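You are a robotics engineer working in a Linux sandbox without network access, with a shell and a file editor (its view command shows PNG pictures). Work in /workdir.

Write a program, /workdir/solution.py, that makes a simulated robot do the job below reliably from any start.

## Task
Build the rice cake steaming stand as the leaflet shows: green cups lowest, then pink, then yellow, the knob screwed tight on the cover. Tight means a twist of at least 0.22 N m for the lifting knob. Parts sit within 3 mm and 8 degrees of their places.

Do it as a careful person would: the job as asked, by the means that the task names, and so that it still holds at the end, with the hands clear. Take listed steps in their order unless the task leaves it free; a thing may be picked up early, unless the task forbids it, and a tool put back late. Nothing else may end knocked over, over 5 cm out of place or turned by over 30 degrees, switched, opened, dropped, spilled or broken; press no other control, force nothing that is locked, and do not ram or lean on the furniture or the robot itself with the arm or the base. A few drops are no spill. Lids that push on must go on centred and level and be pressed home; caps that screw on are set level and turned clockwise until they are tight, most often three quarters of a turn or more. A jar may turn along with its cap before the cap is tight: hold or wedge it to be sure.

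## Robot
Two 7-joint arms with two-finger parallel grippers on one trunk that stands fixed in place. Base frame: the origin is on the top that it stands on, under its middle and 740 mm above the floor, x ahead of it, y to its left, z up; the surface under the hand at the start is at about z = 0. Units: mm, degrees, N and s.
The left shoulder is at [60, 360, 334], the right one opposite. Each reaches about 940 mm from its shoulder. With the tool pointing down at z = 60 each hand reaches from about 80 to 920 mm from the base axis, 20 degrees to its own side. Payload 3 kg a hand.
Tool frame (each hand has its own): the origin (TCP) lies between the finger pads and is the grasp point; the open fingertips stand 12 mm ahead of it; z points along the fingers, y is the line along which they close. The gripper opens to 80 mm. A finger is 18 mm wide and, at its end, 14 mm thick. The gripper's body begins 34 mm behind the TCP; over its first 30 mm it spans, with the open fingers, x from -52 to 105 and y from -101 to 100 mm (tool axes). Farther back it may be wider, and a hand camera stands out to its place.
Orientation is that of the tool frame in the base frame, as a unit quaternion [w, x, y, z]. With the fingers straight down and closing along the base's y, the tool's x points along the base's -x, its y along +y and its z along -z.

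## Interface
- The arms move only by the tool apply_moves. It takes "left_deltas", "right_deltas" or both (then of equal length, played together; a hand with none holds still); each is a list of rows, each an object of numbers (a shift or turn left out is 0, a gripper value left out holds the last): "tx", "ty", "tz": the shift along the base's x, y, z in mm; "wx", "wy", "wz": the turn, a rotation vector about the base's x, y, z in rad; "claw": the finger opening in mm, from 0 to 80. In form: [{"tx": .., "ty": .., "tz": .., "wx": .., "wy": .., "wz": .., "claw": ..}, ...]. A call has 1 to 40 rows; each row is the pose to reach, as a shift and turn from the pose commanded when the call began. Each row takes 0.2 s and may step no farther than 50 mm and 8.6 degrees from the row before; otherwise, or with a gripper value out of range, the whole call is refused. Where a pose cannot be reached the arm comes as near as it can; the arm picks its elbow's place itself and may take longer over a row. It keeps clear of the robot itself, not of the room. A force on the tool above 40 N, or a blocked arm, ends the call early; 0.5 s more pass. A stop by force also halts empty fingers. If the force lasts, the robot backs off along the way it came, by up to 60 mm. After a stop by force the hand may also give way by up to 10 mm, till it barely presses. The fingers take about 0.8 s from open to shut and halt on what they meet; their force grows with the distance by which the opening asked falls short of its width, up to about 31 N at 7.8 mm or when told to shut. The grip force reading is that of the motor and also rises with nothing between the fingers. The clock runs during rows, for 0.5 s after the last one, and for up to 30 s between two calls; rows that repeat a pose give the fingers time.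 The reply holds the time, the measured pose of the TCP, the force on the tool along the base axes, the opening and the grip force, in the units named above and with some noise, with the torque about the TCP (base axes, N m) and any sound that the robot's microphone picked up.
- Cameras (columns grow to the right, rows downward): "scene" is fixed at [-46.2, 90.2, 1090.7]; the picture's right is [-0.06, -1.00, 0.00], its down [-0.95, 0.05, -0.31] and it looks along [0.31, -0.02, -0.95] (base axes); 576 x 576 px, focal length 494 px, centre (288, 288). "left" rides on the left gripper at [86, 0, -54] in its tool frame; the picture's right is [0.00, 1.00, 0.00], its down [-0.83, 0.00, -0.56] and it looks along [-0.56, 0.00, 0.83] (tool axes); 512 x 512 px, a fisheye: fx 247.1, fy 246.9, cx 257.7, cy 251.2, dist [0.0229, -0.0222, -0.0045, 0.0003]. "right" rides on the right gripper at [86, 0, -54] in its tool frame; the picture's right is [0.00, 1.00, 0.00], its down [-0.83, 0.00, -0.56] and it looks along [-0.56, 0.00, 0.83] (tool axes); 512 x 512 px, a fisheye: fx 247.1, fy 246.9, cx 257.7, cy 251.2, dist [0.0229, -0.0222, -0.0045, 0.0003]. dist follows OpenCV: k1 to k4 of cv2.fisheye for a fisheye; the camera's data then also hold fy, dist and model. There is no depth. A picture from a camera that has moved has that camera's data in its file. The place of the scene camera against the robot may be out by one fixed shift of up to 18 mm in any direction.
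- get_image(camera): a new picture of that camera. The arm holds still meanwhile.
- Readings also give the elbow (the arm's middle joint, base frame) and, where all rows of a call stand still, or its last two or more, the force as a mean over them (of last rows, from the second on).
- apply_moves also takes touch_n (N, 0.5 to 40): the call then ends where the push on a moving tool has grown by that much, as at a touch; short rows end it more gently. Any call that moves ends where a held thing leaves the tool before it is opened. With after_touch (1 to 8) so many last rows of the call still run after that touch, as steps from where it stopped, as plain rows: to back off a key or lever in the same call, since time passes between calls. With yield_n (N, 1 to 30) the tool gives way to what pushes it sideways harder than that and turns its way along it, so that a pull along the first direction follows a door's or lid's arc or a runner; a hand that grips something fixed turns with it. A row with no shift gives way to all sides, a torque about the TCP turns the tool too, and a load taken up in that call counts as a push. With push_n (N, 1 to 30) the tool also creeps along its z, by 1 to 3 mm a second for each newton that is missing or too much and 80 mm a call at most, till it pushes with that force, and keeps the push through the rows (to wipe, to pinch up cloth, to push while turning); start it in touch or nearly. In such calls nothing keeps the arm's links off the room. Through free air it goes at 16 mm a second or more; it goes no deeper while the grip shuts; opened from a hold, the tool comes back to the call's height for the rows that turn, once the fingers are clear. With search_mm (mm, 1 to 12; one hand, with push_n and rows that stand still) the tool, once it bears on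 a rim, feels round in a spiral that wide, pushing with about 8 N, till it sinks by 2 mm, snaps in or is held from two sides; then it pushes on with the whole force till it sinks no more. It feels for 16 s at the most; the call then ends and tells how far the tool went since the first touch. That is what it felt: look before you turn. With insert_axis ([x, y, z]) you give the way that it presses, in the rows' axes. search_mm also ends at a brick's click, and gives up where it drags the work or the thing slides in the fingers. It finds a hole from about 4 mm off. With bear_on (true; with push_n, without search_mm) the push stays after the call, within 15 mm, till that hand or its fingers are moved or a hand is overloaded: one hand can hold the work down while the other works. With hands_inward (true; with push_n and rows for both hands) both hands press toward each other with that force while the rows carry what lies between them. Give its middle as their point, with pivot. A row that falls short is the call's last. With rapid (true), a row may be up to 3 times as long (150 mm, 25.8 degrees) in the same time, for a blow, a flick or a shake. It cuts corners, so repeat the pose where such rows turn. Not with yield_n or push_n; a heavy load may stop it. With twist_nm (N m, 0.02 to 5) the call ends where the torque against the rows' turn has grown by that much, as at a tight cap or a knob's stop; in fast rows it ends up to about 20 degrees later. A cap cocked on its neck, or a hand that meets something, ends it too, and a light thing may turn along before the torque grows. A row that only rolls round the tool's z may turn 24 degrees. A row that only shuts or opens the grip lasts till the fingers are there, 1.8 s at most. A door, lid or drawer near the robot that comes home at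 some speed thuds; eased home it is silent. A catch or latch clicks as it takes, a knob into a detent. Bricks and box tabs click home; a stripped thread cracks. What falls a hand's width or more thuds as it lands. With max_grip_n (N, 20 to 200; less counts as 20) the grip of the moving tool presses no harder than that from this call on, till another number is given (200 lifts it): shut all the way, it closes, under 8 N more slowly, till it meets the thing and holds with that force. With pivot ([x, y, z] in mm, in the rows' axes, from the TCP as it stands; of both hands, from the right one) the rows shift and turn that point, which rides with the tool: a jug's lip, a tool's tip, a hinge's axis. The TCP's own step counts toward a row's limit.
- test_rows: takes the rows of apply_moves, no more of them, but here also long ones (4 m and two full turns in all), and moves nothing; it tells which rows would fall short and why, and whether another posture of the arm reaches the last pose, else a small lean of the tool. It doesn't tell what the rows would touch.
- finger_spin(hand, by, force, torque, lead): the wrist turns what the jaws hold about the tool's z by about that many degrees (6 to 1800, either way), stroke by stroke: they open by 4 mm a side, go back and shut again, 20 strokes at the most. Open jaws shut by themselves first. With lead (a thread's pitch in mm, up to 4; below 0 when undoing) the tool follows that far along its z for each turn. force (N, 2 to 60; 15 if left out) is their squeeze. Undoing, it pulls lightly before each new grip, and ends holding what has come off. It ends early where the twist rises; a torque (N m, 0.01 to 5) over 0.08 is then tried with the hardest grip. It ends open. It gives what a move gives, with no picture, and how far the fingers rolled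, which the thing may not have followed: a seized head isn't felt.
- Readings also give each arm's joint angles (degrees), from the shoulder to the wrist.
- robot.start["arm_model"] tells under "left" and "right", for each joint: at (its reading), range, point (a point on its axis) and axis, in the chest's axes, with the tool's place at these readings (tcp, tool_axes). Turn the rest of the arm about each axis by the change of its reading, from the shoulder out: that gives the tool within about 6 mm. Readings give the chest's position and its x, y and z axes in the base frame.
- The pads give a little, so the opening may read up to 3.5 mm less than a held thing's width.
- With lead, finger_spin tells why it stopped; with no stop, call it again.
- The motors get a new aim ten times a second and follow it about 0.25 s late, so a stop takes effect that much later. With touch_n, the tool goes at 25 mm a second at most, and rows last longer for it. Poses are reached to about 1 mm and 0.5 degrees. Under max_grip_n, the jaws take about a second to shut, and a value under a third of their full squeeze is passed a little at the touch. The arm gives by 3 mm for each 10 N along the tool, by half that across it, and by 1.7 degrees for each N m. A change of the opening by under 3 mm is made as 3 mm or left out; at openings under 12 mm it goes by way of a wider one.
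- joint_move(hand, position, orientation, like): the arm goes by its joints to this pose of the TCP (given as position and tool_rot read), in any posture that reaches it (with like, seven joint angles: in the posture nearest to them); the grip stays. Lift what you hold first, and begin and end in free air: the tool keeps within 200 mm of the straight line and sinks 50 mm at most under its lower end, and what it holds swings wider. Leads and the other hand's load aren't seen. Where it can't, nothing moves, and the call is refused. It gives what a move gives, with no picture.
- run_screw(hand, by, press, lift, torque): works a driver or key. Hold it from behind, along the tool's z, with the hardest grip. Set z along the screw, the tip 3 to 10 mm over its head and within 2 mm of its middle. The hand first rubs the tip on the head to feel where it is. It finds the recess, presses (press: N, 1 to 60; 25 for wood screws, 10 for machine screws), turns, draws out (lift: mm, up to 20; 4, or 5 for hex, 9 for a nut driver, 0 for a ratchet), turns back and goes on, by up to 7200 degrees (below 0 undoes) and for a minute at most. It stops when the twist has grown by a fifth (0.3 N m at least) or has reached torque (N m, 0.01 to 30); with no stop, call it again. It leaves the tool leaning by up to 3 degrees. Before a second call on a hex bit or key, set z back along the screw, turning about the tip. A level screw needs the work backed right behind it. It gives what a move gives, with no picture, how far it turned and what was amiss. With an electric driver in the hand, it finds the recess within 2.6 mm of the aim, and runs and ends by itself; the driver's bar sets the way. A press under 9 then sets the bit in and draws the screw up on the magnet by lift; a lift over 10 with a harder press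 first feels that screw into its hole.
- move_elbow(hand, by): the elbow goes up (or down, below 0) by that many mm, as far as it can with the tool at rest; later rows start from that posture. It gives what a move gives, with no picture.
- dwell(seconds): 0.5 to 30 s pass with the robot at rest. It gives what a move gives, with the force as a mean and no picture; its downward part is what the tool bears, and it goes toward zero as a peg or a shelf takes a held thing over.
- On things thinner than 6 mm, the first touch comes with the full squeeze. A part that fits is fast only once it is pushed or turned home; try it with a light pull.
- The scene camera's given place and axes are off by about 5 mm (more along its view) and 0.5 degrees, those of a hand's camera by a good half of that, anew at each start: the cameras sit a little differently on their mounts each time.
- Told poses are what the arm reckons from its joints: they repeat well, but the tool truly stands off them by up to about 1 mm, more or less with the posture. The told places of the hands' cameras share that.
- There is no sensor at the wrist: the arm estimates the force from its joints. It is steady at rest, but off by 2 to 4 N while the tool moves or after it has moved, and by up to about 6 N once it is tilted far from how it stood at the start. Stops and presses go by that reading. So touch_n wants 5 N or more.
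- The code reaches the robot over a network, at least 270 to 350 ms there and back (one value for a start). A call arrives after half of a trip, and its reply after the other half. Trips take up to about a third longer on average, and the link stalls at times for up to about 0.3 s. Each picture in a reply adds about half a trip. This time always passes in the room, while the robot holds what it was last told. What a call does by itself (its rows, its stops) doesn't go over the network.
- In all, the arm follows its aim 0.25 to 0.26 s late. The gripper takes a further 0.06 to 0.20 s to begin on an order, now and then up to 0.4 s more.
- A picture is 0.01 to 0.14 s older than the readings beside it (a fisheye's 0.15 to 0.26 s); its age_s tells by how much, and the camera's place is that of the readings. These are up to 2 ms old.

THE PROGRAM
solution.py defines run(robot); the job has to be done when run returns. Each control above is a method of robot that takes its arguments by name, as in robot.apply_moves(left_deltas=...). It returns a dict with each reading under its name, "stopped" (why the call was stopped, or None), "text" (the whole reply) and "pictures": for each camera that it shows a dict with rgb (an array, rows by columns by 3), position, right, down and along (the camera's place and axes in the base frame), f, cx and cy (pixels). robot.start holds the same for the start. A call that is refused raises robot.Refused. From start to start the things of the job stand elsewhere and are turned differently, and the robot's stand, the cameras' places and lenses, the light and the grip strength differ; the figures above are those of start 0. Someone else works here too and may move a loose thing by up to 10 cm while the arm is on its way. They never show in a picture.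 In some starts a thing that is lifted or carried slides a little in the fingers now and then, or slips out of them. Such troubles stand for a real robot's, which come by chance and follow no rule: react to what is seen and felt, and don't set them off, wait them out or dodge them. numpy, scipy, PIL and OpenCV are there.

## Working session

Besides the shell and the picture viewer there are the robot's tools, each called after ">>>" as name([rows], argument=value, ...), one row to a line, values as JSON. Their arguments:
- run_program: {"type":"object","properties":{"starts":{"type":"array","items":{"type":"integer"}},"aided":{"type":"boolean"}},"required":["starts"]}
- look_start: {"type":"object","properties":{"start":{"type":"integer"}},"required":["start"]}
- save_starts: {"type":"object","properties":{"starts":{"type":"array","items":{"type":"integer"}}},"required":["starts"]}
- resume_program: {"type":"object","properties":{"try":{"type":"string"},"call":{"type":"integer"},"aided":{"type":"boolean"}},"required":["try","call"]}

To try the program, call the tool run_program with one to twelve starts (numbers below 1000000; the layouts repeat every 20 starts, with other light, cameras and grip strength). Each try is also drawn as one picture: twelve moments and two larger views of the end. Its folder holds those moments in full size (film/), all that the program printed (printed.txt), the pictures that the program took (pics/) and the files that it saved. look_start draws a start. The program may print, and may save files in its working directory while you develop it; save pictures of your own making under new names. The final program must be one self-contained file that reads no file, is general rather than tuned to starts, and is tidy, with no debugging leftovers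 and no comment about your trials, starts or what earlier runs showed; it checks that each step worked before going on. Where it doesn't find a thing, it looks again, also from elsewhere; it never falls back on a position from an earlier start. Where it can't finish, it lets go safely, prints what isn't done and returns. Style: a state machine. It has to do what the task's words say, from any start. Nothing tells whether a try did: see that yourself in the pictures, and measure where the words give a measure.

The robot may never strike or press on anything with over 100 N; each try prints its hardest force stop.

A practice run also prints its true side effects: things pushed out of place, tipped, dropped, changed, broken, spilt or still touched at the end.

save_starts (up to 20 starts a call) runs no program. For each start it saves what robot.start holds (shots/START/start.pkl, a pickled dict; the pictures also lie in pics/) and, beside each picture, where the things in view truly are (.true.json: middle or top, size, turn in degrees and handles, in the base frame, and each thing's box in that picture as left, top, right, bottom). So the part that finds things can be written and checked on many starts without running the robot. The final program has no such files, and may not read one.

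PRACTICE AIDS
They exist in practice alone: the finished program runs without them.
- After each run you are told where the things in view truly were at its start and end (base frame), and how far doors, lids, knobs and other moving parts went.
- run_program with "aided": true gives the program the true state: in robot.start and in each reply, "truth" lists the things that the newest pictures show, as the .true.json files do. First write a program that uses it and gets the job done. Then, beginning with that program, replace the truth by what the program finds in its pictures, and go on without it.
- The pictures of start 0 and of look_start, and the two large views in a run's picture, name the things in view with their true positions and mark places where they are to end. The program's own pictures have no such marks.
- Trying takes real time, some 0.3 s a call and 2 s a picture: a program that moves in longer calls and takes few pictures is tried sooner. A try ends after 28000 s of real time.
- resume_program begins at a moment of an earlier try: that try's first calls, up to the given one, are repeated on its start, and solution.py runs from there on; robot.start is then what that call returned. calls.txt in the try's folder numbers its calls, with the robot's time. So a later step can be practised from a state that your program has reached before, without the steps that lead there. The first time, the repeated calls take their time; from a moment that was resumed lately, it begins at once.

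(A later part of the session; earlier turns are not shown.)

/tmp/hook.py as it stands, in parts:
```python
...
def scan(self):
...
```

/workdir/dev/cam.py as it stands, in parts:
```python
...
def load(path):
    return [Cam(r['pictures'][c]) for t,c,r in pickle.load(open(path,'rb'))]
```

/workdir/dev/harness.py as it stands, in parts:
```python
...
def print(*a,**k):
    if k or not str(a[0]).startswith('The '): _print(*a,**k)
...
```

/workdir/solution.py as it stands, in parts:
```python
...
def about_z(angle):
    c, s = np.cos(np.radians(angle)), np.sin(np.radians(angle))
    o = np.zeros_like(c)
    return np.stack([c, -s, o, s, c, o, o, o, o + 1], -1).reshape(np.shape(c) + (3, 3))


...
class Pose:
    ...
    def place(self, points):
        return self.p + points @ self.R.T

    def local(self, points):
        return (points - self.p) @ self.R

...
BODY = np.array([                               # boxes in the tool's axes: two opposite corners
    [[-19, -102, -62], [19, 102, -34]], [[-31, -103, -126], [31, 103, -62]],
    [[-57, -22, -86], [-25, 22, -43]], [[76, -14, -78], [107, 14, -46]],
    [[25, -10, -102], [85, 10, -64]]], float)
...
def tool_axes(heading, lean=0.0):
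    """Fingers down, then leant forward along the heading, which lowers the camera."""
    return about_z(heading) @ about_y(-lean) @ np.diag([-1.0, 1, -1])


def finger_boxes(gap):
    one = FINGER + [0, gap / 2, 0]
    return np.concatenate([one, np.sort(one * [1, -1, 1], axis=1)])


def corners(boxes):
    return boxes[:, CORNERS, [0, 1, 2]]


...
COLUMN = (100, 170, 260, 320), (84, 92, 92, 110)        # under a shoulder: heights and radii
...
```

```bash
cd /workdir/dev/src; sed -n 1,330p 60_job*
```

```text
# ---------------------------------------------------------------- the job

PATIENCE = 9                    # setbacks that are put up with for one part
EASY = 80                       # a part that costs more to take is compared with others
DETOUR = 130                    # the cost of putting a part down on the way
STROKE, LAST_BIT = 226, 14      # of one turn of the wrist: till the twist grows, and on against it
PRESS = 10                      # on the knob, so that the stand does not turn along
PULL = 7                        # by which the arm is told to rise; the stand's weight holds it back
TWIST, TIGHT = 0.3, 0.22        # N m that end a stroke, and that the knob has to bear
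TWIST_DOUBT = 0.05              # of a single reading
ASTRAY = 2.2                    # from its place, beyond which a seated cup is set right
PLAY, SLACK = 9, 2.4            # turns of a tier: on the rod, and about a cup that is held still
SHORTFALL = 1.2                 # by which a held cup seems nearer to the camera than it is
LOOSELY = (16, 10, 6, 3.5, 2.5, 1.5, 1.5)       # reaches, in pixels, to follow a part that has moved
CALIBRATION = (                 # looks at the base: from which side, lean, distance and aim from its foot
    (-85, 5, 280, (0, 90, 60)), (-40, -30, 270, (0, -70, 60)), (0, 10, 340, (110, 0, 60)),
    (40, -15, 260, (0, 70, 60)), (85, 5, 280, (0, -90, 60)))


@dataclass(eq=False)
class Plan:
    """How a part is taken, and whether it then goes straight onto the stand."""
    part: Part
    hand: Hand
    reach: Reach
    cost: float
    direct: bool


class Job:
    """The state machine: each state is a method that gives the next one."""

    def __init__(self, robot):
        readings = dict(robot.start)
        self.hands = {name: Hand(robot, name, readings) for name in SIDE}
        self.room = Room((374, 50), robot.start['pictures']['scene']['position'], doubt=200)
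        self.stack, self.loose = [], []         # the parts on the stand, and the others
        self.hand = self.hands['left']          # the hand at work
        self.part = self.plan = None            # the part in question, and how it is taken
        self.reach = None                       # the way to its place
        self.calibrated = False
        self.twists = []                        # that the knob bore, stroke by stroke
        self.setbacks = self.record = 0         # since the stand had more parts than ever, and how many
        self.dice = np.random.default_rng(0)

    def run(self, state):
        while state:
            try:
                state = state()
            except (Setback, ValueError, IndexError) as setback:    # also a picture or pose that makes no sense
                print(f'Setback: {setback}.')
                self.setbacks += 1
                state = self.recover
            if len(self.stack) > self.record:
                self.setbacks, self.room.leeway, self.record = 0, 0, len(self.stack)
            if self.setbacks > PATIENCE:
                return self.give_up()

    # ------------------------------------------------------------ moving about

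    @property
    def parts(self):
        return self.stack + self.loose

    @property
    def due(self):
        return next(iter(LEAFLET[len(self.stack):]), None)

    @property
    def top(self):
        """The index of the stand's top plate."""
        return max(index for index, part in enumerate(self.stack) if part.kind in FLAT)

    @property
    def skew(self):
        """How far the top plate is turned on the rod."""
        return wrap(self.stack[self.top].pose.yaw - self.stack[0].pose.yaw, 90)

    def astray(self, cup):
        """The shift from its place of a cup on the top tier."""
        places = level(*self.stack[self.top].pose.p, self.stack[0].pose.yaw).place(SEATS)
        return min((cup.pose.p - places) * [1, 1, 0], key=norm)

    def other(self, hand):
        return self.hands['left' if hand.name == 'right' else 'right']

    def nearest_hands(self, point):
        return sorted(self.hands.values(), key=lambda hand: norm(point - SHOULDER[hand.name]))

    def obstacles(self, hand, parts, gap, load=None, now=False):
        """What is in a hand's way, with the other arm where it waits, or where it is now."""
        other = self.other(hand)
        joints = other.joints if now or other.home is None else other.home
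        return Obstacles(self.room, parts, other.name, joints, gap, load)

    def travel(self, hand, joints):
        self.hand = hand
        obstacles = self.obstacles(hand, self.parts, hand.gap, hand.load, now=True)
        hand.travel(find_route(hand, obstacles, joints, self.dice))

    def park(self, hand):
        if hand.home is None:
            hand.home = waiting_posture(hand, self.obstacles(hand, [], 80))
        if norm(hand.tool.p - forward(hand.name, hand.home)[0]) > 20:
            self.travel(hand, hand.home)

    def begin(self, hand, reach):
        """Takes a hand to the first pose of a reach, with the other arm out of the way."""
        self.park(self.other(hand))
        self.travel(hand, reach.joints)

    def view_of(self, hands, point, distance, heading, lean):
        """Takes a picture of a point, about from the given distance and side."""
        def cost(other_heading, other_lean):
            return abs(other_heading - heading) + 2 * abs(other_lean - lean)

        found = []
        for farther, hand in itertools.product((1, 1.3, 1.7), hands):
            options = viewpoints(point, distance * farther, heading + np.arange(-180, 180, 15),
                                 lean + np.array([0, -12, 12, 24]), cost)
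            reach = best_reach(hand, self.obstacles(hand, self.parts, hand.gap), options, 15, 30)
            if reach:
                found.append((reach.cost + 150 * farther, hand, reach))
                if reach.cost < 170:
                    break
        if not found:
            raise Setback('no place was found to look from')
        _, hand, reach = min(found, key=lambda option: option[0])
        self.begin(hand, reach)
        return hand.look()

    def pinch(self, part, tool):
        """Lowers the open fingers round a part and shuts them on it."""
        hand = self.hand
        if hand.slide(tool, 8, touch_n=9) and hand.tool.p[2] > tool.p[2] + 3:
            raise Setback(f'the fingers met something above the {part.name}')
        hand.arrived(tool)
        hand.grip(0, max_grip_n=20 if part.kind == 'cup' else 200)
        if abs(hand.gap - HOLD_WIDTH[part.kind]) > 3:
            raise Setback(f'the fingers missed the {part.name}')

    def placing_obstacles(self, hand, load, taken=None):
        """A load is made to fit what it goes on, which therefore is no obstacle."""
        parts = [part for part in self.loose if part is not taken]
        parts += [part for part in self.stack if load.kind == 'cup' and part.kind != 'tier']
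        return self.obstacles(hand, parts, OPENING[load.kind], load)

    def placing_cost(self, hand, part, hold):
        load = replace(part, pose=hold.inverse())
        reach = best_reach(hand, self.placing_obstacles(hand, load, part), placings(load, self.stack))
        return reach.cost if reach else np.inf

    def taking(self, hand, part, holds):
        others = [other for other in self.parts if other is not part]
        return best_reach(hand, self.obstacles(hand, others, OPENING[part.kind]), holds)

    def direct_plans(self, hand, part, leans):
        reach = self.taking(hand, part, working_holds(part, leans))
        cost = reach.cost + self.placing_cost(hand, part, reach.aim) if reach else np.inf
        return [Plan(part, hand, reach, cost, True)] if cost < np.inf else []

    def setting_down(self, hand, load, taken=None):
        others = [other for other in self.parts if other is not taken]
        obstacles = self.obstacles(hand, others, OPENING[load.kind], load)
        return best_reach(hand, obstacles, free_places(load, self.room, others))

    def detours(self, part, afterwards):
        for hand in self.hands.values():
            reach = self.taking(hand, part, shifting_holds(part))
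            onward = reach and self.setting_down(hand, replace(part, pose=reach.aim.inverse()), part)
            if onward:
                cost = reach.cost + onward.cost + DETOUR * (1 + 2 * part.shifts) + afterwards
                yield Plan(part, hand, reach, cost, False)

    # ------------------------------------------------------------ keeping track

    def sight_load(self, hand, view):
        """Measures how the load sits in the fingers. One picture tells little about depth, so a
        small part that shows where it should is taken not to have slid."""
        part, expected = hand.carried, hand.carried
        fit([part], [view], (), (5, 1, 5, 1, 8, 8), LOOSELY, held=True)
        if part.kind == 'cover':
            part.pose = part.pose @ level(0, 0, 0, bore_yaw(part, view))
        if mark(part, [view], ()) < 0.3:
            raise Setback(f'the {part.name} is not seen in the fingers')
        shift, sight = part.middle - expected.middle, unit(expected.middle - view.pose.p)
        if part.kind not in PLATES and norm(np.cross(shift, sight)) < 1.2:
            part.pose += -np.clip(shift @ sight, -3, 3) * sight
        hand.load.pose = view.tool.inverse() @ part.pose

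    def sight_stand(self, views, others, shift=0):
        """Follows the stand by its top plate and what is on it; tells whether it was found.
        A tier may have turned on the rod."""
        top, before, trials = self.top, [part.pose for part in self.stack], []
        turns = self.stack[top].kind == 'tier'
        for angle in (0, -6, 6) if turns else (0,):
            for part, pose in zip(self.stack[top:], before[top:]):
                part.pose = swivel(pose, before[top].p, angle) + shift
            fit(self.stack[top:], views, others, (6, 6, 1, 0.3, 0.3, 6 if turns else 0.01), LOOSELY[1:])
            trials.append((mark(self.stack[top], views, others) - 0.02 * (angle != 0), [x.pose for x in self.stack]))
        sureness, poses = max(trials, key=lambda trial: trial[0])
        moved, found = (poses[top].p - before[top].p) * [1, 1, 0], sureness > 0.25
        for index, part in enumerate(self.stack):
            part.pose = poses[index] if found and index >= top else before[index] + moved * found
        return found

    def seek_stand(self, views):
        """Looks for the stand where it was and, if it has been moved, round about."""
        lead = self.stack[self.top]
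        views = best_views(views, lead.middle, 2)
        if not self.sight_stand(views, self.stack):
            shifts = sorted(np.mgrid[-120:121:12, -120:121:12, 0:1].reshape(3, -1).T,
                            key=lambda shift: -resemblance(replace(lead, pose=lead.pose + shift), views))
            if not any(self.sight_stand(views, self.stack, shift) for shift in shifts[:12]):
                raise Setback('the stand is not in sight')

    def sight_rod(self, view):
        """Measures the rod's tip from above. That tells its turn only roughly."""
        base = self.stack[0]
        pose, contrast = find_tip(replace(base, pose=level(*base.pose.p[:2], BOARD_TOP, base.pose.yaw)), view)
        if contrast > 0.15:
            base.pose = pose if abs(wrap(pose.yaw - base.pose.yaw, 90)) > 5 else level(*pose.p, base.pose.yaw)

    def find_placed(self, views, places):
        """Counts the next part as done if the views show it in one of the places. The colour
        of a cup is no help there, as the bright plate washes it out."""
        kind, colour = self.due
        for place in places:
            part = Part(kind, place, colour, True)
            fit([part], views, self.stack, (2, 2, 5, 4, 4, 5), LOOSELY[2:])
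            off = place.local(part.pose.p)
            if ((sharpness if kind == 'cup' else mark)(part, views, self.stack) > 0.45 and part.pose.tilt < 7
                    and norm(off[:2]) < 3.5 and abs(off[2]) < (5 if kind in PLATES else 8.5)):
                part.pose = level(*part.pose.p[:2], place.p[2], part.pose.yaw)
                self.stack.append(part)
                return True
        return False

    def recount(self):
        """Looks down on the stand and tells anew what lies on its top plate. Gives the view."""
        hands, spot = (self.hand, self.other(self.hand)), self.stack[self.top].pose.p + 20 * UP
        view = self.view_of(hands, spot, max(200, 260 - spot[2]), bearing(spot - SHOULDER[self.hand.name]), -25)
        if self.due and self.due[0] != 'cup':
            self.find_placed([view], next_places(self.stack, self.due[0]))
        if self.stack[self.top].kind == 'tier':
            self.sight_stand([view], self.parts)
            del self.stack[self.top + 1:]
            while self.due[0] == 'cup' and self.find_placed([view], next_places(self.stack, 'cup')):
                pass
        return view

    # ------------------------------------------------------------ states: getting to know the scene

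    def clear(self):
        """Takes the hands up and back from wherever they start."""
        hands = sorted(self.hands.values(), key=lambda hand: -SIDE[hand.name] * hand.tool.p[1])
        for hand in hands:
            x, y, z = hand.tool.p
            hand.slide(Pose(np.array([min(x, 460), y + 40 * SIDE[hand.name], max(z, 340)]), hand.tool.R))
        for hand in hands[::-1] if self.setbacks % 2 else hands:
            self.park(hand)
        return self.orient

    def orient(self):
        """Finds the board, which tells where the furniture is, and the stand's base on it."""
        views = []
        for hand in self.hands.values():
            y = SIDE[hand.name] * 110 + self.dice.uniform(-30, 30) * min(self.setbacks, 3)
            views.append(self.view_of([hand], np.array([526, y, BOARD_TOP]), 420, 0, -10))
            hand.camera.balance(views[-1])
        board = find_board(views)
        if board is None:
            raise Setback('the board is not in sight')
        room = Room(board, self.room.camera)
        self.stack = [base for view in views for base in discover([view], room, [], LEAFLET[:1])][:1]
        if not self.stack:
            raise Setback('the base is not in sight')
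        self.room = room
        for hand in self.hands.values():
            hand.home = None
        return self.calibrate

    def calibrate(self):
        """Learns how each camera sits on its mount from a round of looks at the base."""
        base, yaws = self.stack[0], []
        for hand in (self.hand, self.other(self.hand)):
            facing = bearing(base.pose.p - SHOULDER[hand.name]) * 0.5
            views = [self.view_of([hand], base.pose.p + about_z(facing + side) @ aim, distance, facing + side, lean)
                     for side, lean, distance, aim in CALIBRATION]
            base.pose = level(*base.pose.p[:2], BOARD_TOP, base.pose.yaw)
            fit([base], views, (), (10, 10, 0.5, 0.1, 0.1, 0.1), LOOSELY, camera=hand.camera)
            fit([base], views, (), (3, 3, 0.5, 0.1, 0.1, 20), (2.5, 2.5, 1.5, 1.5), camera=hand.camera)
            if mark(base, views, ()) < 0.6:
                self.stack, hand.camera.mount = [], Camera().mount
                raise Setback('the base is not where it was')
            yaws.append(base.pose.yaw)
        base.pose = level(*base.pose.p, yaws[0] + wrap(yaws[1] - yaws[0], 90) / 2)
        self.calibrated = True
        return self.survey

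    def survey(self):
        """Looks over the whole bench; from other places each time that this has to be repeated."""
        views, stray = [], min(self.setbacks, 4) / 4
        for offset in SIDE[self.hand.name] * np.array([430, 150, -150, -430]):
            point = np.r_[self.room.board + [152, offset] + stray * self.dice.uniform(-90, 50, 2), BOARD_TOP]
            hands = [self.hands['left' if offset > 0 else 'right']]
            views.append(self.view_of(hands, point, 420, stray * self.dice.uniform(-50, 50), -10))
        self.seek_stand(views)
        if self.setbacks:
            views.append(self.recount())
        self.loose = discover(views, self.room, self.stack, LEAFLET[len(self.stack):])
        return self.choose

    # ------------------------------------------------------------ states: one part

    def choose(self):
        """Settles which part is taken next, with which hand and in which hold. Where none of the
        sort that is due is easy to take, one of them or a neighbour is put somewhere better first."""
        if not self.due:
            return self.straddle
        plate, *cups = self.stack[self.top:]
        if (len(cups) == len(SEATS) and plate.shifts < 5 and abs(self.skew) < PLAY
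                and any(norm(self.astray(cup)) > ASTRAY for cup in cups)):
            return self.square
        parts = [part for part in self.loose if part.sort == self.due]
        if not parts:
            raise Setback(f'no {name_of(self.due)} is in sight')
        parts.sort(key=lambda part: (not part.checked or part.pose.tilt > 15, norm(part.pose.p - self.stack[0].pose.p)))
        kind = parts[0].kind
        ways = [(self.placing_cost(hand, parts[0], working_hold(kind, 0, min(leans))) + min(leans.values()),
```

```bash
cd /workdir/dev/src; sed -n 331,640p 60_job*; cat ../harness.py; cat /workdir/runs/045_start174/printed.txt
```

```text
                 hand, leans) for hand in self.hands.values() for leans in LEANS[kind]]
        ways.sort(key=lambda way: way[0])
        afterwards, plans = min(5000, ways[0][0]), []
        for part, (placing, hand, leans) in itertools.product(parts, ways):
            if not part.checked:
                self.part = part
                return self.inspect
            if kind in PLATES or placing < min([np.inf] + [plan.cost for plan in plans]):
                plans += self.direct_plans(hand, part, leans)
            if plans and plans[-1].cost < afterwards + EASY:
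                break
        if min([np.inf] + [plan.cost for plan in plans]) > afterwards + DETOUR:
            plans += [plan for part in parts for plan in self.detours(part, afterwards)]
        for part in sorted(self.loose, key=partial(apart, parts[0])):
            if not plans and part not in parts and apart(part, parts[0]) < 110:
                if not part.checked:
                    self.part = part
                    return self.inspect
                plans += self.detours(part, afterwards)
        if not plans:
            self.room.leeway = min(self.room.leeway + 4, 16)
            raise Setback(f'no {parts[0].name} can be reached')
        self.plan = min(plans, key=lambda plan: plan.cost)
        self.part, self.hand = self.plan.part, self.plan.hand
        return self.approach

    def inspect(self):
        """Looks closely from two sides to tell which way a part lies; at the knob from lower
        down, where its head does not hide its foot."""
        part, hands = self.part, self.nearest_hands(self.part.middle)
        others = [other for other in self.parts if other is not part]
        facing = bearing(part.middle - SHOULDER[hands[0].name])
        lean = 16 if part.kind == 'knob' else -8
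        views = [self.view_of(hands, part.middle, 170, facing + side, lean) for side in (-55, 55)]
        floors = floors_at(part.middle, self.room, others, 20)
        found, sureness = examine(part, views, others, floors)
        if sureness < 0.3:
            raise Setback(f'the {part.name} is not where it was')
        part.pose, part.checked = levelled(found, floors).pose, True
        return self.choose

    def approach(self):
        """Goes above the part and makes sure that it and its neighbours are still there."""
        hand, part, reach = self.hand, self.part, self.plan.reach
        self.park(self.other(hand))
        hand.grip(OPENING[part.kind])
        self.travel(hand, reach.joints)
        view = hand.look()
        others = [other for other in self.parts if other is not part]
        tipping = 0.1 if part.pose.tilt < 0.5 else 2
        fit([part], [view], others, (6, 6, 1.5 * tipping, tipping, tipping, 5), LOOSELY)
        if mark(part, [view], others) < (0.18 if part.kind == 'knob' else 0.42):
            raise Setback(f'the {part.name} is not where it was')
        for other in self.loose:
            if other is not part and norm(other.middle - part.middle) < 200 and missing(other, view, self.parts):
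                raise Setback(f'the {other.name} is not where it was')
        tool = part.pose @ reach.aim
        if norm(tool.p - reach.path[-1].p) > 6:
            return self.choose
        reach.path[-1] = tool
        return self.grasp

    def grasp(self):
        hand, part = self.hand, self.part
        above, tool = self.plan.reach.path
        self.pinch(part, tool)
        pose = hand.tool.inverse() @ part.pose
        pose = Pose(pose.p, swing(pose.axis, unit(pose.axis * [1, 0, 1])) @ pose.R)
        hand.load = replace(part, pose=Pose(pose.p * [1, 0, 1], pose.R))
        self.loose.remove(part)
        hand.go(above)
        return self.carry

    def carry(self):
        """Brings the load to the stand and measures both in one picture."""
        hand, load = self.hand, self.hand.load
        obstacles = self.placing_obstacles(hand, load)
        planned = self.plan.direct and best_reach(hand, obstacles, placings(load, self.stack))
        if not planned:
            return self.put_aside
        self.begin(hand, planned)
        view = hand.look()
        self.sight_load(hand, view)
        if not self.sight_stand([view], [*self.parts, hand.carried]):
            self.plan.direct = False
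            raise Setback('the stand is not where it was')
        if load.kind != 'cup':
            self.sight_rod(view)
        self.reach = min(placings(load, self.stack), default=None, key=lambda reach: (
            norm(reach.path[0].p - hand.tool.p) + norm(turn_of(reach.path[0].R @ hand.tool.R.T))))
        if (not self.reach or norm(self.reach.path[0].p - hand.tool.p) > 12
                or norm(turn_of(self.reach.path[0].R @ hand.tool.R.T)) > 15
                or clearance(self.placing_obstacles(hand, load), self.reach.path) < 1.5):
            self.setbacks += 0.25
            return self.carry
        return {'cup': self.seat, 'knob': self.screw}.get(load.kind, self.thread)

    def seat(self):
        """Lowers a cup into its seat. It is not pressed there: that would jolt the others out."""
        hand, work = self.hand, self.reach.path[-1]
        work += SHORTFALL * unit(work.R[:, 0] * [1, 1, 0])
        hand.go(work + 12 * UP)
        if hand.slide(work, 3, touch_n=6) and hand.tool.p[2] > work.p[2] + 5:
            self.plan.direct = False
            raise Setback('the cup did not go into its seat')
        return self.release

    def thread(self):
        """Lowers a plate over the rod, as far as the gripper's palm lets it."""
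        hand = self.hand
        aside = np.r_[self.dice.normal(0, 0.4 * min(int(self.setbacks), 2), 2), 0]      # for another try
        above, work = (pose + aside for pose in self.reach.path[-2:])
        hand.go(above)
        hand.go(above + -12 * UP)
        for target, step, force in ((above + -22 * UP, 4, 7), (above + -36 * UP, 2.5, 8), (work, 5, 12)):
            if hand.slide(target, step, touch_n=force) and hand.tool.p[2] > work.p[2] + 3:
                raise Setback(f'the {hand.load.name} did not go over the rod')
        return self.release

    def screw(self):
        """Sets the knob on the stud and gives it a first turn; a light pull tells whether the thread
        has caught. The fingers centre the knob, so what it seems to be off by is the camera's error."""
        hand, hold = self.hand, self.hand.load.pose
        stud = self.stack[0].pose.place(HEIGHT['base'] * UP) - hold.p[1] * hand.tool.R[:, 1]
        hand.load.pose = Pose(hold.p * [1, 0, 1], hold.R)
        hand.go(self.reach.path[-2])
        hand.roll(-STROKE / 2 - hand.wound, 8, -UP)
        on_stud = level(*stud, hand.carried.pose.yaw) @ hand.load.pose.inverse()
        hand.go(on_stud + 10 * UP)
        hand.go(on_stud + 3 * UP)
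        if not hand.slide(on_stud + -5 * UP, 0.8, touch_n=6):
            raise Setback('the knob did not meet the stud')
        hand.roll(STROKE + LAST_BIT, 6, -UP, pivot=(hand.carried.pose.p - hand.tool.p).tolist(), push_n=6)
        turned = hand.tool
        hand.slide(turned + PULL * UP, 1)
        if hand.tool.p[2] > turned.p[2] + 2 and hand.reading('wrist_force')[2] > -8:
            self.plan.direct = self.setbacks < 1
            raise Setback('the knob did not catch the thread')
        self.reach.path = [turned + 25 * UP, turned]
        return self.release

    def release(self):
        hand = self.hand
        hand.grip(OPENING[hand.load.kind])
        hand.load = None
        hand.go(self.reach.path[-2])
        if not self.find_placed([hand.look()], [self.reach.aim]):
            raise Setback('the part does not sit in its place')
        print(f'The {self.stack[-1].name} is in place.')
        return self.audit if self.stack[-1].kind == 'cup' and self.due[0] != 'cup' else self.choose

    def audit(self):
        """Makes sure that all four cups of a tier still sit in their seats before they are covered."""
        self.recount()
        if self.due[0] == 'cup':
            raise Setback('a cup has left its seat')
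        return self.choose

    def square(self):
        """Lifts a cup of a full tier a little and takes it to its place, by way of a spot just
        beyond: its foot draws the tier along till that is square to the rod."""
        (tier, *cups), beyond = self.stack[self.top:], np.clip(-self.skew, -SLACK, SLACK)
        tier.shifts += 1
        takings = [(self.taking(hand, cup, working_holds(cup, LEANS['cup'][0], (5,))), hand, cup)
                   for hand in self.hands.values() for cup in cups]
        reach, hand, cup = min(takings, key=lambda taking: (
            taking[0].cost - 100 * norm(self.astray(taking[2])) if taking[0] else np.inf))
        if not reach:
            raise Setback('no cup on the tier can be reached')
        self.begin(hand, reach)
        hand.grip(OPENING['cup'])
        if not self.sight_stand([hand.look()], self.parts):
            raise Setback('the stand is not where it was')
        tool = cup.pose @ reach.aim
        self.pinch(cup, tool)
        hand.go(hand.tool + 3 * UP, 1)
        tool += 3 * UP - self.astray(cup)
        hand.slide(swivel(tool, tier.pose.p, beyond), 1, touch_n=6)
        hand.slide(tool, 1, touch_n=6)
        hand.grip(OPENING['cup'])
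        hand.go(tool + 45 * UP)
        return self.audit

    def put_aside(self):
        """Puts the load down on the board, as nearly upright as can be, to take it anew."""
        hand, load = self.hand, self.hand.load
        reach = self.setting_down(hand, load)
        if not reach:
            raise Setback(f'there is no place to put the {load.name} down')
        self.begin(hand, reach)
        with suppress(Setback):
            self.sight_load(hand, hand.look())
        hand.slide(hand.tool + (self.room.floor(reach.aim.p) - hand.carried.underside()) * UP, 5, touch_n=6)
        hand.grip(OPENING[load.kind])
        self.loose.append(replace(hand.carried, checked=False, shifts=load.shifts + 1))
        hand.load = None
        hand.go(reach.path[0])
        self.setbacks += 0.5
        return self.survey if self.setbacks > 1 else self.choose

    # ------------------------------------------------------------ states: the end

    def straddle(self):
        """Measures the stand from above and brings open fingers over the knob."""
        cover, knob = self.stack[-2:]
        knob.pose = level(*cover.pose.p[:2], knob.pose.p[2])
        load = replace(knob, pose=working_hold('knob', 0, 0).inverse())
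        reaches = [(best_reach(hand, self.placing_obstacles(hand, load), placings(load, self.stack[:-1])), hand)
                   for hand in self.hands.values()]
        reach, hand = min(reaches, key=lambda pair: pair[0].cost - 40 * (pair[1] is self.hand) if pair[0] else np.inf)
        if not reach:
            raise Setback('the knob can not be reached')
        self.begin(hand, reach)
        hand.grip(OPENING['knob'])
        if not self.sight_stand([hand.look()], self.parts):
            raise Setback('the stand is not where it was')
        hand.go(Pose(knob.pose.p + 50 * UP, reach.path[-1].R))
        self.twists = []
        return self.tighten

    def tighten(self):
        """One stroke: takes the knob anew and turns it. The twist that it bears in the end is
        what the wrist is relieved of when the fingers open."""
        hand, knob = self.hand, self.stack[-1]
        hand.roll(-STROKE / 2 - hand.wound, 22)
        hand.go(level(*knob.pose.p) @ working_hold('knob', bearing(-hand.tool.R[:, 0]), 0), 10)
        hand.grip(0, max_grip_n=200)
        if abs(hand.gap - HOLD_WIDTH['knob']) > 3:
            self.stack.pop()
            raise Setback('the fingers missed the knob')
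        hand.roll(STROKE, 11, push_n=PRESS, twist_nm=TWIST)
        hand.roll(LAST_BIT, 2, push_n=PRESS)
        twist = hand.twist
        hand.grip(OPENING['knob'])
        self.twists.append(twist - hand.twist)
        if self.twists[-1] >= TIGHT + TWIST_DOUBT or sum(borne >= TIGHT for borne in self.twists[-3:]) > 1:
            return self.review
        if len(self.twists) > 25:
            self.setbacks += PATIENCE / 2
            raise Setback('the knob does not get tight')
        return self.tighten

    def review(self):
        """Looks from the side whether the knob has come down on the cover."""
        hand, cover, knob = self.hand, self.stack[-2], replace(self.stack[-1])
        hand.go(hand.tool + 50 * UP)
        view = self.view_of([hand, self.other(hand)], knob.middle, 150, bearing(knob.middle - SHOULDER[hand.name]), 30)
        knob.pose = cover.pose + HEIGHT['cover'] * UP
        fit([knob], [view], (), (1, 1, 5, 0.5, 0.5, 0.1), LOOSELY[1:])
        if mark(knob, [view], ()) < 0.45 or knob.pose.p[2] > cover.pose.p[2] + HEIGHT['cover'] + 3:
            self.setbacks += PATIENCE / 4
            raise Setback('the knob is not down on the cover')
        print(f'The knob is tight: it bore {max(self.twists[-3:]):.2f} N m.')
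        return self.finish

    def finish(self):
        for hand in (self.hand, self.other(self.hand)):
            with suppress(Setback):
                self.park(hand)

    # ------------------------------------------------------------ states: setbacks

    def recover(self):
        """Gets the hand clear after a setback, and picks the job up from what is known."""
        hand = self.hand
        if hand.load and abs(hand.gap - HOLD_WIDTH[hand.load.kind]) > 3:
            hand.load = None
        if not hand.load and hand.gap < 50:
            hand.grip(hand.gap + 14)
        self.rise(hand)
        if hand.load:
            self.plan.direct &= self.setbacks < 3
            return self.carry
        if not self.stack:
            return self.clear
        return self.survey if self.calibrated else self.calibrate

    def rise(self, hand):
        lowest = self.obstacles(hand, [], hand.gap, hand.load).lowest(hand.tool)
        goal = HEADROOM + 6
        if self.stack and norm((hand.tool.p - self.stack[0].pose.p)[:2]) < 30:
            goal = BOARD_TOP + HEIGHT['base'] + 16
        elif self.stack and norm((hand.tool.p - self.stack[0].pose.p)[:2]) < 70:
            goal = max(goal, self.stack[-1].pose.p[2] + 55)
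        if lowest < goal:
            hand.slide(hand.tool + (goal - lowest) * UP, 15)

    def give_up(self):
        """Sets down what is held, on a free place or else on what is below, and stands clear."""
        hand = self.hand
        with suppress(Setback):
            if self.recover() == self.carry:
                self.put_aside()
        with suppress(Setback):
            if hand.load:
                hand.slide(hand.tool + -hand.carried.underside() * UP, 5, touch_n=6)
                hand.grip(OPENING[hand.load.kind])
                hand.load = None
                self.rise(hand)
        print('Not done:', ', '.join([*map(name_of, LEAFLET[len(self.stack):]), 'tightening the knob']))
        self.finish()


def run(robot):
    job = Job(robot)
    job.run(job.clear)

# ======== dev harness ========
import pickle as _pk, time as _time, os as _os, glob as _glob, traceback as _tb
def _desc(p): return f'{p.name} {np.round(p.pose.p,1).tolist()} t{p.pose.tilt:.1f} y{wrap(p.pose.yaw,90):.1f}'
def _log(*a,**k):
    with open('log.txt','a') as f: _print(*a,file=f,**k)
class _Robot:
    def __init__(s,r): s.r=r; s.n=0; s.start=r.start; s.Refused=r.Refused; s.job=None; s.state=''
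    def __getattr__(s,k):
        f=getattr(s.r,k)
        def g(**a):
            s.n+=1
            try: rep=f(**a)
            except s.r.Refused as e:
                _log(s.n,k,'REFUSED',e,{x:np.round(v,1).tolist() if isinstance(v,list) and not isinstance(v[0],dict) else '' for x,v in a.items()}); s.n-=1; raise
            if k=='get_image':
                _log(s.n,'look',a['camera'])
                with open('looks.pkl','ab') as o: _pk.dump((s.n,s.state,a['camera'],_pk.dumps(s.job),rep.get('truth')),o)
            elif 'clock' in rep:
                h=a.get('hand') or ('left' if 'left_deltas' in a else 'right' if 'right_deltas' in a else s.job.hand.name)
                ex=[l[:260] for l in rep['text'].split('\n') if l.strip() and not l.startswith(('clock','left_','right_','chest','left joints','right joints','truth'))]
                last={x:round(v,2) for x,v in a[h+'_deltas'][-1].items() if abs(v)>.005 or x=='claw'} if h+'_deltas' in a else (np.round(a['like']).astype(int).tolist() if 'like' in a else a)
                _log(s.n,f"{rep['clock']:.0f}s",k[:5],h[0],last,'->',list(rep[h+'_position']),np.round(rep[h+'_joint angles']).astype(int).tolist(),'g',rep[h+'_finger_gap'],'F',list(rep[h+'_wrist_force']),'T',rep[h+'_wrist_torque'][2],*ex)
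            return rep
        return g
Hand.__getstate__=lambda s:{k:({x:y for x,y in v.items() if x not in('pictures','arm_model','truth')} if k=='readings' else v) for k,v in s.__dict__.items() if k!='robot'}
_mark=mark
def _wrap(name):
    f=getattr(Job,name)
    def g(self):
        r=self.hands['left'].robot; r.state=name
        _log(f'--- {name} @{r.n} step {len(self.stack)}')
        with open('states.pkl','ab') as o: _pk.dump((r.n,name,self.hands['left'].readings['clock'],_pk.dumps(self)),o)
        t=_time.process_time()
        try: return f(self)
        except Setback as e:
            _log('!!! setback',e); raise
        finally:
            dt=_time.process_time()-t
            if dt>1.5: _log(f'    cpu {dt:.1f}')
            if name=='calibrate': _log('   ',*[f'{np.round(h.camera.mount.p,1)} {np.round(turn_of(h.camera.mount.R),2)}' for h in self.hands.values()],_desc(self.stack[0]) if self.stack else '')
            if name=='survey': _log('   ',*map(_desc,self.parts),sep=' | ')
            if name in('inspect','approach'): _log('   ',_desc(self.part))
            if name=='carry' and self.hand.load: _log('    load',_desc(self.hand.load),'rod',_desc(self.stack[0]),'top',_desc([p for p in self.stack if p.kind in FLAT][-1]))
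            if name=='audit': _print(f'audit {len(self.stack)} skew {self.skew:.1f}',*[f'{norm(self.astray(c)):.1f}' for c in self.stack[-4:]])
            if name=='release': _log('   ',_desc(self.stack[-1]))
    g.__name__=name; setattr(Job,name,g)
for _n in 'clear orient calibrate survey choose inspect approach grasp carry seat thread release audit square put_aside screw straddle tighten review finish recover give_up'.split():
    if hasattr(Job,_n): _wrap(_n)
def _stream(f):
    with open(f,'rb') as o:
        while True:
            try: yield _pk.load(o)
            except EOFError: return
_print=print
def print(*a,**k):
    if k or not str(a[0]).startswith('The '): _print(*a,**k)
def _mark_logged(part,views,others):
    import sys
    m=_mark(part,views,others); c=sys._getframe(1).f_code.co_name
    if c not in('rated','sight_load','sight_stand'): _log(f'    mark[{c}] {m:.2f} {_desc(part)}')
    return m
mark=_mark_logged
def run(robot):
    import sys,types
    mod=types.ModuleType('sol'); mod.__dict__.update(globals()); sys.modules['sol']=mod
    for c in (Job,Hand,Camera,Pose,Part,Room,Reach,Plan): c.__module__='sol'
    r=_Robot(robot); t0=_time.time()
    if robot.start['clock']>0:
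        src,name=open('/workdir/dev/resume.txt').read().split()[:2]
        n,_,_,blob=min((x for x in _stream(f'/workdir/runs/{src}/states.pkl') if x[1]==name),key=lambda x:abs(x[2]-robot.start['clock']))
        job=_pk.loads(blob); readings=dict(job.hands['left'].readings); readings.update(robot.start); r.n=n
        for h in job.hands.values(): h.robot=r; h.readings=readings; h.__dict__.setdefault('trail',[h.joints])
        state=getattr(job,name); job.room.__dict__.setdefault('leeway',0); job.room.__dict__.setdefault('camera',job.room.__dict__.get('tripod'))
        class _R: start=dict(readings,pictures={'scene':{'position':job.room.camera}})
        for k,v in Job(_R).__dict__.items(): job.__dict__.setdefault(k,v)
    else:
        job=Job(r); state=job.clear
    r.job=job
    if robot.start['clock']>0:
        w=open('/workdir/dev/resume.txt').read().split()[2:]
        if w: exec(' '.join(w),dict(globals(),job=job))
    try: job.run(state)
    except Exception: _print(_tb.format_exc()[-1500:])
    _print(f'calls {r.n} clock {job.hand.readings["clock"]} real {_time.time()-t0:.0f} cpu {_time.process_time():.0f} step {len(job.stack)}')
Setback: something slipped out of the right hand.
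The tier is in place.
The green cup is in place.
Setback: the green cup is not where it was.
The green cup is in place.
The green cup is in place.
The green cup is in place.
The tier is in place.
The pink cup is in place.
The pink cup is in place.
The pink cup is in place.
Setback: something slipped out of the left hand.
Setback: the left hand fell short.
Setback: the left hand fell short.
Setback: no pink cup can be reached.
Setback: no pink cup can be reached.
Setback: the left hand fell short.
Setback: the left hand fell short.
Setback: the left hand fell short.
Setback: the left hand fell short.
Not done: pink cup, tier, yellow cup, yellow cup, yellow cup, yellow cup, cover, knob, tightening the knob
```

```bash
cd /workdir/runs/045_start174; ls; sed -n 415,470p calls.txt | cut -c1-220; cat /tmp/hook.py; cat /workdir/dev/resume.txt; ls /workdir/runs | tail -8
```

```text
calls.txt
film
film.png
pics
printed.txt
solution.py
states.pkl
415 829.7 s joint_move
416 830.0 s get_image
417 831.8 s apply_moves
418 832.9 s apply_moves
419 836.4 s joint_move
420 838.8 s joint_move
421 839.1 s get_image
422 842.2 s joint_move
423 842.6 s get_image
424 845.3 s joint_move
425 848.2 s joint_move
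426 850.1 s joint_move
427 850.5 s get_image
428 854.1 s joint_move
429 854.4 s get_image
430 857.1 s joint_move
431 859.4 s joint_move
432 859.8 s get_image
433 867.3 s apply_moves
434 870.1 s joint_move
435 870.4 s get_image
436 872.7 s joint_move
437 873.1 s get_image
438 876.6 s joint_move
439 878.7 s joint_move
440 880.7 s joint_move
441 881.0 s get_image
442 883.4 s joint_move
443 883.8 s get_image
444 887.4 s joint_move
445 889.7 s joint_move
446 890.0 s get_image
447 897.1 s apply_moves
448 900.0 s joint_move
449 900.3 s get_image
450 902.5 s joint_move
451 902.9 s get_image
452 905.3 s joint_move
453 907.4 s joint_move
454 911.0 s joint_move
455 911.4 s get_image
456 914.3 s joint_move
457 914.6 s get_image
458 918.1 s joint_move
459 919.7 s joint_move
460 920.0 s get_image
461 928.4 s joint_move
462 930.5 s joint_move
463 932.4 s joint_move
464 933.5 s apply_moves
465 936.6 s joint_move
466 943.4 s apply_moves
467 947.0 s joint_move
468 947.3 s get_image
469 950.2 s joint_move
470 950.5 s get_image
import pickle
def scan(self):
    out=[]; rng=np.random.default_rng(1); texts=set()
    for h in self.hands.values():
        h.trail=[h.joints]; h.home=waiting_posture(h,self.obstacles(h,[],80))
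    h=self.hands['left']; self.hand=h
    self.view_of([h], np.array([400,-150.,14]), 420, -45, -10); h.grip(56)
    t=h.tool
    def ok(T):
        row=np.r_[T.p-t.p,np.radians(turn_of(T.R@t.R.T))].tolist()
        x=h.robot.r.test_rows(left_deltas=[dict(zip(('tx','ty','tz','wx','wy','wz'),row))])['text']
        texts.add(''.join(c for c in x if not c.isdigit() and c not in '-.'))
        return 'no clear posture' not in x
    cfg=[(b,z,hd,l) for b in (25,) for z in (25,45,70,100,140,190) for hd,l in ((180,0),(180,15),(180,30),(0,0),(0,-20),(0,-35),(0,-45),(0,-55),(90,0))]
    cfg+=[(rng.uniform(-25,75),rng.choice([rng.uniform(18,45),rng.uniform(45,150)],p=[.65,.35]),*((rng.uniform(120,240),rng.uniform(0,36)) if i%3==0 else (rng.uniform(-60,60),rng.uniform(-62,-15)) if i%3==1 else (rng.uniform(0,360),rng.uniform(-40,30)))) for i in range(150)]
    for b,z,hd,l in cfg:
        P=lambda r:Pose(np.array([60,-360,z])+about_z(b)@[r,0,0],tool_axes(b+hd,l))
        lo,hi=70,262
        if not len(inverse('left',P(hi))) or not len(inverse('left',P(110))): continue
        for _ in range(7):
            m=(lo+hi)/2
            if ok(P(m)): hi=m
            else: lo=m
        out.append((b,z,hd,l,hi))
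    pickle.dump((out,texts),open('scan.pkl','wb'))
Job.survey=scan
job.run(job.survey); job.run=lambda s:None
045_start174 survey exec(open('/tmp/hook.py').read())
045_start151
045_start167
045_start174
045_start182
045_start198
046_start174
047_start174
048_start174
```

```bash
mkdir -p /tmp/w; cd /workdir/dev; cat > /tmp/w/fit.py <<'E'
import pickle,sys,numpy as np
sys.path.insert(0,'/workdir')
exec(open('/workdir/solution.py').read())
out,texts=pickle.load(open('/workdir/runs/048_start174/scan.pkl','rb'))
print(texts)
boxes=np.concatenate([BODY,finger_boxes(56)])
zs=np.arange(0,340,20); C=np.array([(60,-360,z) for z in zs],float)
def bd(points,boxes):
    points=points.T
    beyond=np.maximum(boxes[:,0,:,None]-points,points-boxes[:,1,:,None])
    return (np.sqrt((np.maximum(beyond,0)**2).sum(1))+np.minimum(beyond.max(1),0))
rows=[]
for b,z,hd,l,r in out:
    T=Pose(np.array([60,-360,z])+about_z(b)@[r,0,0],tool_axes(b+hd,l))
    d=bd(T.local(C),boxes)
    old=(cdist(T.place(corners(boxes).reshape(-1,3)),C)-np.interp(zs,*COLUMN)).min()
    ex=d-np.interp(zs,*COLUMN)
    i,j=np.unravel_index(ex.argmin(),ex.shape)
    rows.append((r,b,z,hd,l,old,ex.min(),i,zs[j]))
rows=np.array(rows)
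np.set_printoptions(linewidth=200,suppress=True,precision=0)
print('r b z hd l old exact box zball')
print(rows[:54:1].round())
print(np.percentile(rows[:,5],[5,25,50,75,95]),np.percentile(rows[:,6],[5,25,50,75,95]))
E
python3 /tmp/w/fit.py
```

```text
{"left hand would fall short: row  (row : the arm would meet the robot's body; short by  mm and  degrees; another posture of the arm reaches the last pose)", 'every row is in reach', 'left hand would fall short: row  (row : the arm would meet the other arm; short by  mm and  degrees; no clear posture reaches the last pose from here; it does with the tool turned by [, , ] degrees about the base axes)', "left hand would fall short: row  (row : the arm would meet the robot's body; short by  mm and  degrees; no clear posture reaches the last pose from here; it does with the tool turned by [, , ] degrees about the base axes)", "left hand would fall short: row  (row : the arm would meet the robot's body; short by  mm and  degrees; no clear posture reaches the last pose from here)", 'left hand would fall short: row  (row : the arm would meet the other arm; short by  mm and  degrees; another posture of the arm reaches the last pose)', 'left hand would fall short: row  (row : the arm would meet the other arm; short by  mm and  degrees; no clear posture reaches the last pose from here)'}
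r b z hd l old exact box zball
[[156.  25.  25. 180.   0.  15.  13.   2. 120.]
 [142.  25.  25. 180.  15.  17.  14.   2.  80.]
 [127.  25.  25. 180.  30.  18.  16.   2. 100.]
 [212.  25.  25.   0.   0.  21.  21.   3. 120.]
 [182.  25.  25.   0. -20.  14.  13.   3. 120.]
 [154.  25.  25.   0. -35.   7.   6.   3. 140.]
 [138.  25.  25.   0. -45.   7.   6.   3. 140.]
 [120.  25.  25.   0. -55.   8.   7.   3. 160.]
 [206.  25.  25.  90.   0.  18.  13.   1. 160.]
 [156.  25.  45. 180.   0.  13.  10.   2. 140.]
 [142.  25.  45. 180.  15.  16.  14.   2. 120.]
 [127.  25.  45. 180.  30.  16.  13.   2. 120.]
 [212.  25.  45.   0.   0.  19.  18.   3. 140.]
 [182.  25.  45.   0. -20.  11.  10.   3. 140.]
 [154.  25.  45.   0. -35.   4.   3.   3. 160.]
 [138.  25.  45.   0. -45.   5.   4.   3. 160.]
 [115.  25.  45.   0. -55.   2.   0.   3. 160.]
 [206.  25.  45.  90.   0.  16.  12.   1. 180.]
 [156.  25.  70. 180.   0.  10.   8.   2. 160.]
 [142.  25.  70. 180.  15.  13.  10.   2. 140.]
 [127.  25.  70. 180.  30.  13.  11.   2. 140.]
 [214.  25.  70.   0.   0.  18.  17.   3. 160.]
 [176.  25.  70.   0. -20.   2.   1.   3. 160.]
 [120.  25.  70.   0. -35. -31. -33.   3. 180.]
 [115.  25.  70.   0. -45. -19. -20.   3. 180.]
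 [115.  25.  70.   0. -55.   0.  -1.   3. 180.]
 [206.  25.  70.  90.   0.  16.  12.   1. 180.]
 [157.  25. 100. 180.   0.  11.   8.   2. 180.]
 [118.  25. 100. 180.  15. -13. -17.   2. 160.]
 [116.  25. 100. 180.  30.   0.  -2.   2. 180.]
 [200.  25. 100.   0.   0.   3.   2.   3. 180.]
 [145.  25. 100.   0. -20. -30. -32.   3. 180.]
 [118.  25. 100.   0. -35. -34. -35.   3. 200.]
 [115.  25. 100.   0. -45. -18. -20.   3. 200.]
 [116.  25. 100.   0. -55.   2.   1.   3. 220.]
 [206.  25. 100.  90.   0.  15.  12.   1. 180.]
 [145.  25. 140. 180.   0.  -1.  -4.   2. 200.]
 [114.  25. 140. 180.  15. -19. -22.   2. 200.]
 [116.  25. 140. 180.  30.  -0.  -3.   2. 200.]
 [184.  25. 140.   0.   0. -14. -15.   3. 200.]
 [130.  25. 140.   0. -20. -45. -47.   3. 220.]
 [116.  25. 140.   0. -35. -35. -37.   3. 240.]
 [115.  25. 140.   0. -45. -18. -20.   3. 240.]
 [115.  25. 140.   0. -55.  -2.  -3.   3. 280.]
 [170.  25. 140.  90.   0. -22. -29.   1. 280.]
 [136.  25. 190. 180.   0. -19. -21.   2. 300.]
 [ 96.  25. 190. 180.  15. -36. -40.   2. 300.]
 [ 78.  25. 190. 180.  30. -39. -43.   2. 280.]
 [175.  25. 190.   0.   0. -28. -29.   3. 280.]
 [146.  25. 190.   0. -20. -34. -36.   3. 300.]
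 [130.  25. 190.   0. -35. -33. -35.   3. 320.]
 [112.  25. 190.   0. -45. -36. -38.   3. 320.]
 [ 91.  25. 190.   0. -55. -39. -41.   3. 320.]
 [180.  25. 190.  90.   0. -27. -33.   1. 320.]]
[-34.  -1.   9.  14.  36.] [-35.  -2.   8.  13.  33.]
```

```bash
cd /workdir/dev; cat >> /tmp/w/fit.py <<'E'
print('----')
from scipy.optimize import minimize
hull=corners(boxes).reshape(-1,3)
H=[Pose(np.array([60,-360,z])+about_z(b)@[r,0,0],tool_axes(b+hd,l)).place(hull) for b,z,hd,l,r in out]
D=np.array([cdist(h,C).min(0) for h in H])
R=np.array([o[4] for o in out])
sel=(R>117)&(R<258)
for name,col in (('old',COLUMN),('a',((120,180,260,320),(100,88,88,110))),('b',((120,170,260,320),(98,92,92,110))),('c',((140,180,260,320),(98,92,92,110))),('d',((100,170,260,320),(98,92,92,110)))):
    g=(D-np.interp(zs,*col)).min(1)
    print(name,np.percentile(g[sel],[5,25,50,75,90,95,100]).round(1))
g=(D-np.interp(zs,*col)).min(1)
X=np.c_[rows[:,:5],g,rows[:,7:]][54:]
X=X[np.argsort(-X[:,5])]
print(X[:45].round())
E
python3 /tmp/w/fit.py | sed -n '/----/,$p'
```

```text
----
old [-31.   2.  10.  14.  18.  22.  58.]
a [-29.  -5.  -2.   2.   6.  15.  42.]
b [-32.  -4.  -1.   3.   8.  16.  44.]
c [-32.  -5.  -1.   3.   8.  16.  44.]
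d [-32.  -3.  -0.   4.   8.  16.  44.]
[[262.  75.  25.  37. -32. 106.   3. 140.]
 [262.  25. 143. 175. -36.  72.   1. 220.]
 [262.  -8.  31. 179. -37.  68.   1. 140.]
 [259.   8. 146.  15.  18.  44.   3. 180.]
 [230.  64.  25. 179. -27.  44.   2.  80.]
 [223.  -3. 130.  54.  -6.  40.   1. 300.]
 [224.  62.  35. 196. -26.  35.   1. 140.]
 [162.  61.  38.  34. -50.  30.   3. 160.]
 [247.  31.  79. 147. -30.  29.   1. 180.]
 [226.  55.  27. 160. -32.  26.   1. 140.]
 [214.  23.  85. 146. -19.  17.   1. 200.]
 [193.  34.  41. 161. -14.  16.   2. 120.]
 [162.  61.  43. 180.   1.  10.   2. 140.]
 [214.  38.  48. 283.  24.   8.   1. 180.]
 [140.  51.  43. -38. -48.   7.   3. 160.]
 [139.  44.  83. 217.  35.   6.   2. 160.]
 [190.  70. 116. 233.   1.   6.   1. 180.]
 [154.  26.  76. 183.   5.   6.   2. 160.]
 [146.  40.  82. -52. -54.   6.   8.  80.]
 [130.  19.  70.  25. -53.   6.   3. 180.]
 [223.   4.  73. 347.  13.   5.   3. 140.]
 [139.  27. 110. 221.  24.   5.   2. 180.]
 [118.  68.  35.  -4. -58.   5.   3. 160.]
 [205.  58.  55. 271. -16.   5.   1. 180.]
 [132.  16.  37.  27. -56.   5.   3. 160.]
 [140.  -4. 127.  45. -56.   5.   5. 140.]
 [139.   2. 113.  40. -49.   5.   3. 220.]
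 [134.  58.  42.  32. -52.   5.   3. 160.]
 [166.  60.  84. 222.   5.   4.   1. 160.]
 [206.   1.  29.  99. -11.   3.   1. 160.]
 [202.   5. 111.  76.   2.   2.   1. 220.]
 [184.  72.  41.  11. -20.   2.   3. 140.]
 [150.  59.  38. 172.  10.   2.   2. 100.]
 [158.  47.  89. 308. -25.   1.   1. 160.]
 [145.  48.  31. 185.  13.   1.   2.  80.]
 [139.  64.  38. 170.  21.   1.   2. 100.]
 [169.  23.  26.  42.  -3.   1.   1. 160.]
 [140.  72.  30. 166.  20.   1.   2. 100.]
 [142.  30.  43.  26. -43.   1.   3. 160.]
 [184.  13.  32. 350. -20.   1.   3. 120.]
 [124.  27.  21.  -0. -52.   1.   3. 140.]
 [132.  46.  38. 195.  29.   1.   2. 120.]
 [156.  22.  81. 223.  11.   1.   1. 160.]
 [157.  58.  43.  30. -32.   0.   3. 140.]
 [172.  18.  42. 335. -24.   0.   3. 140.]]
```

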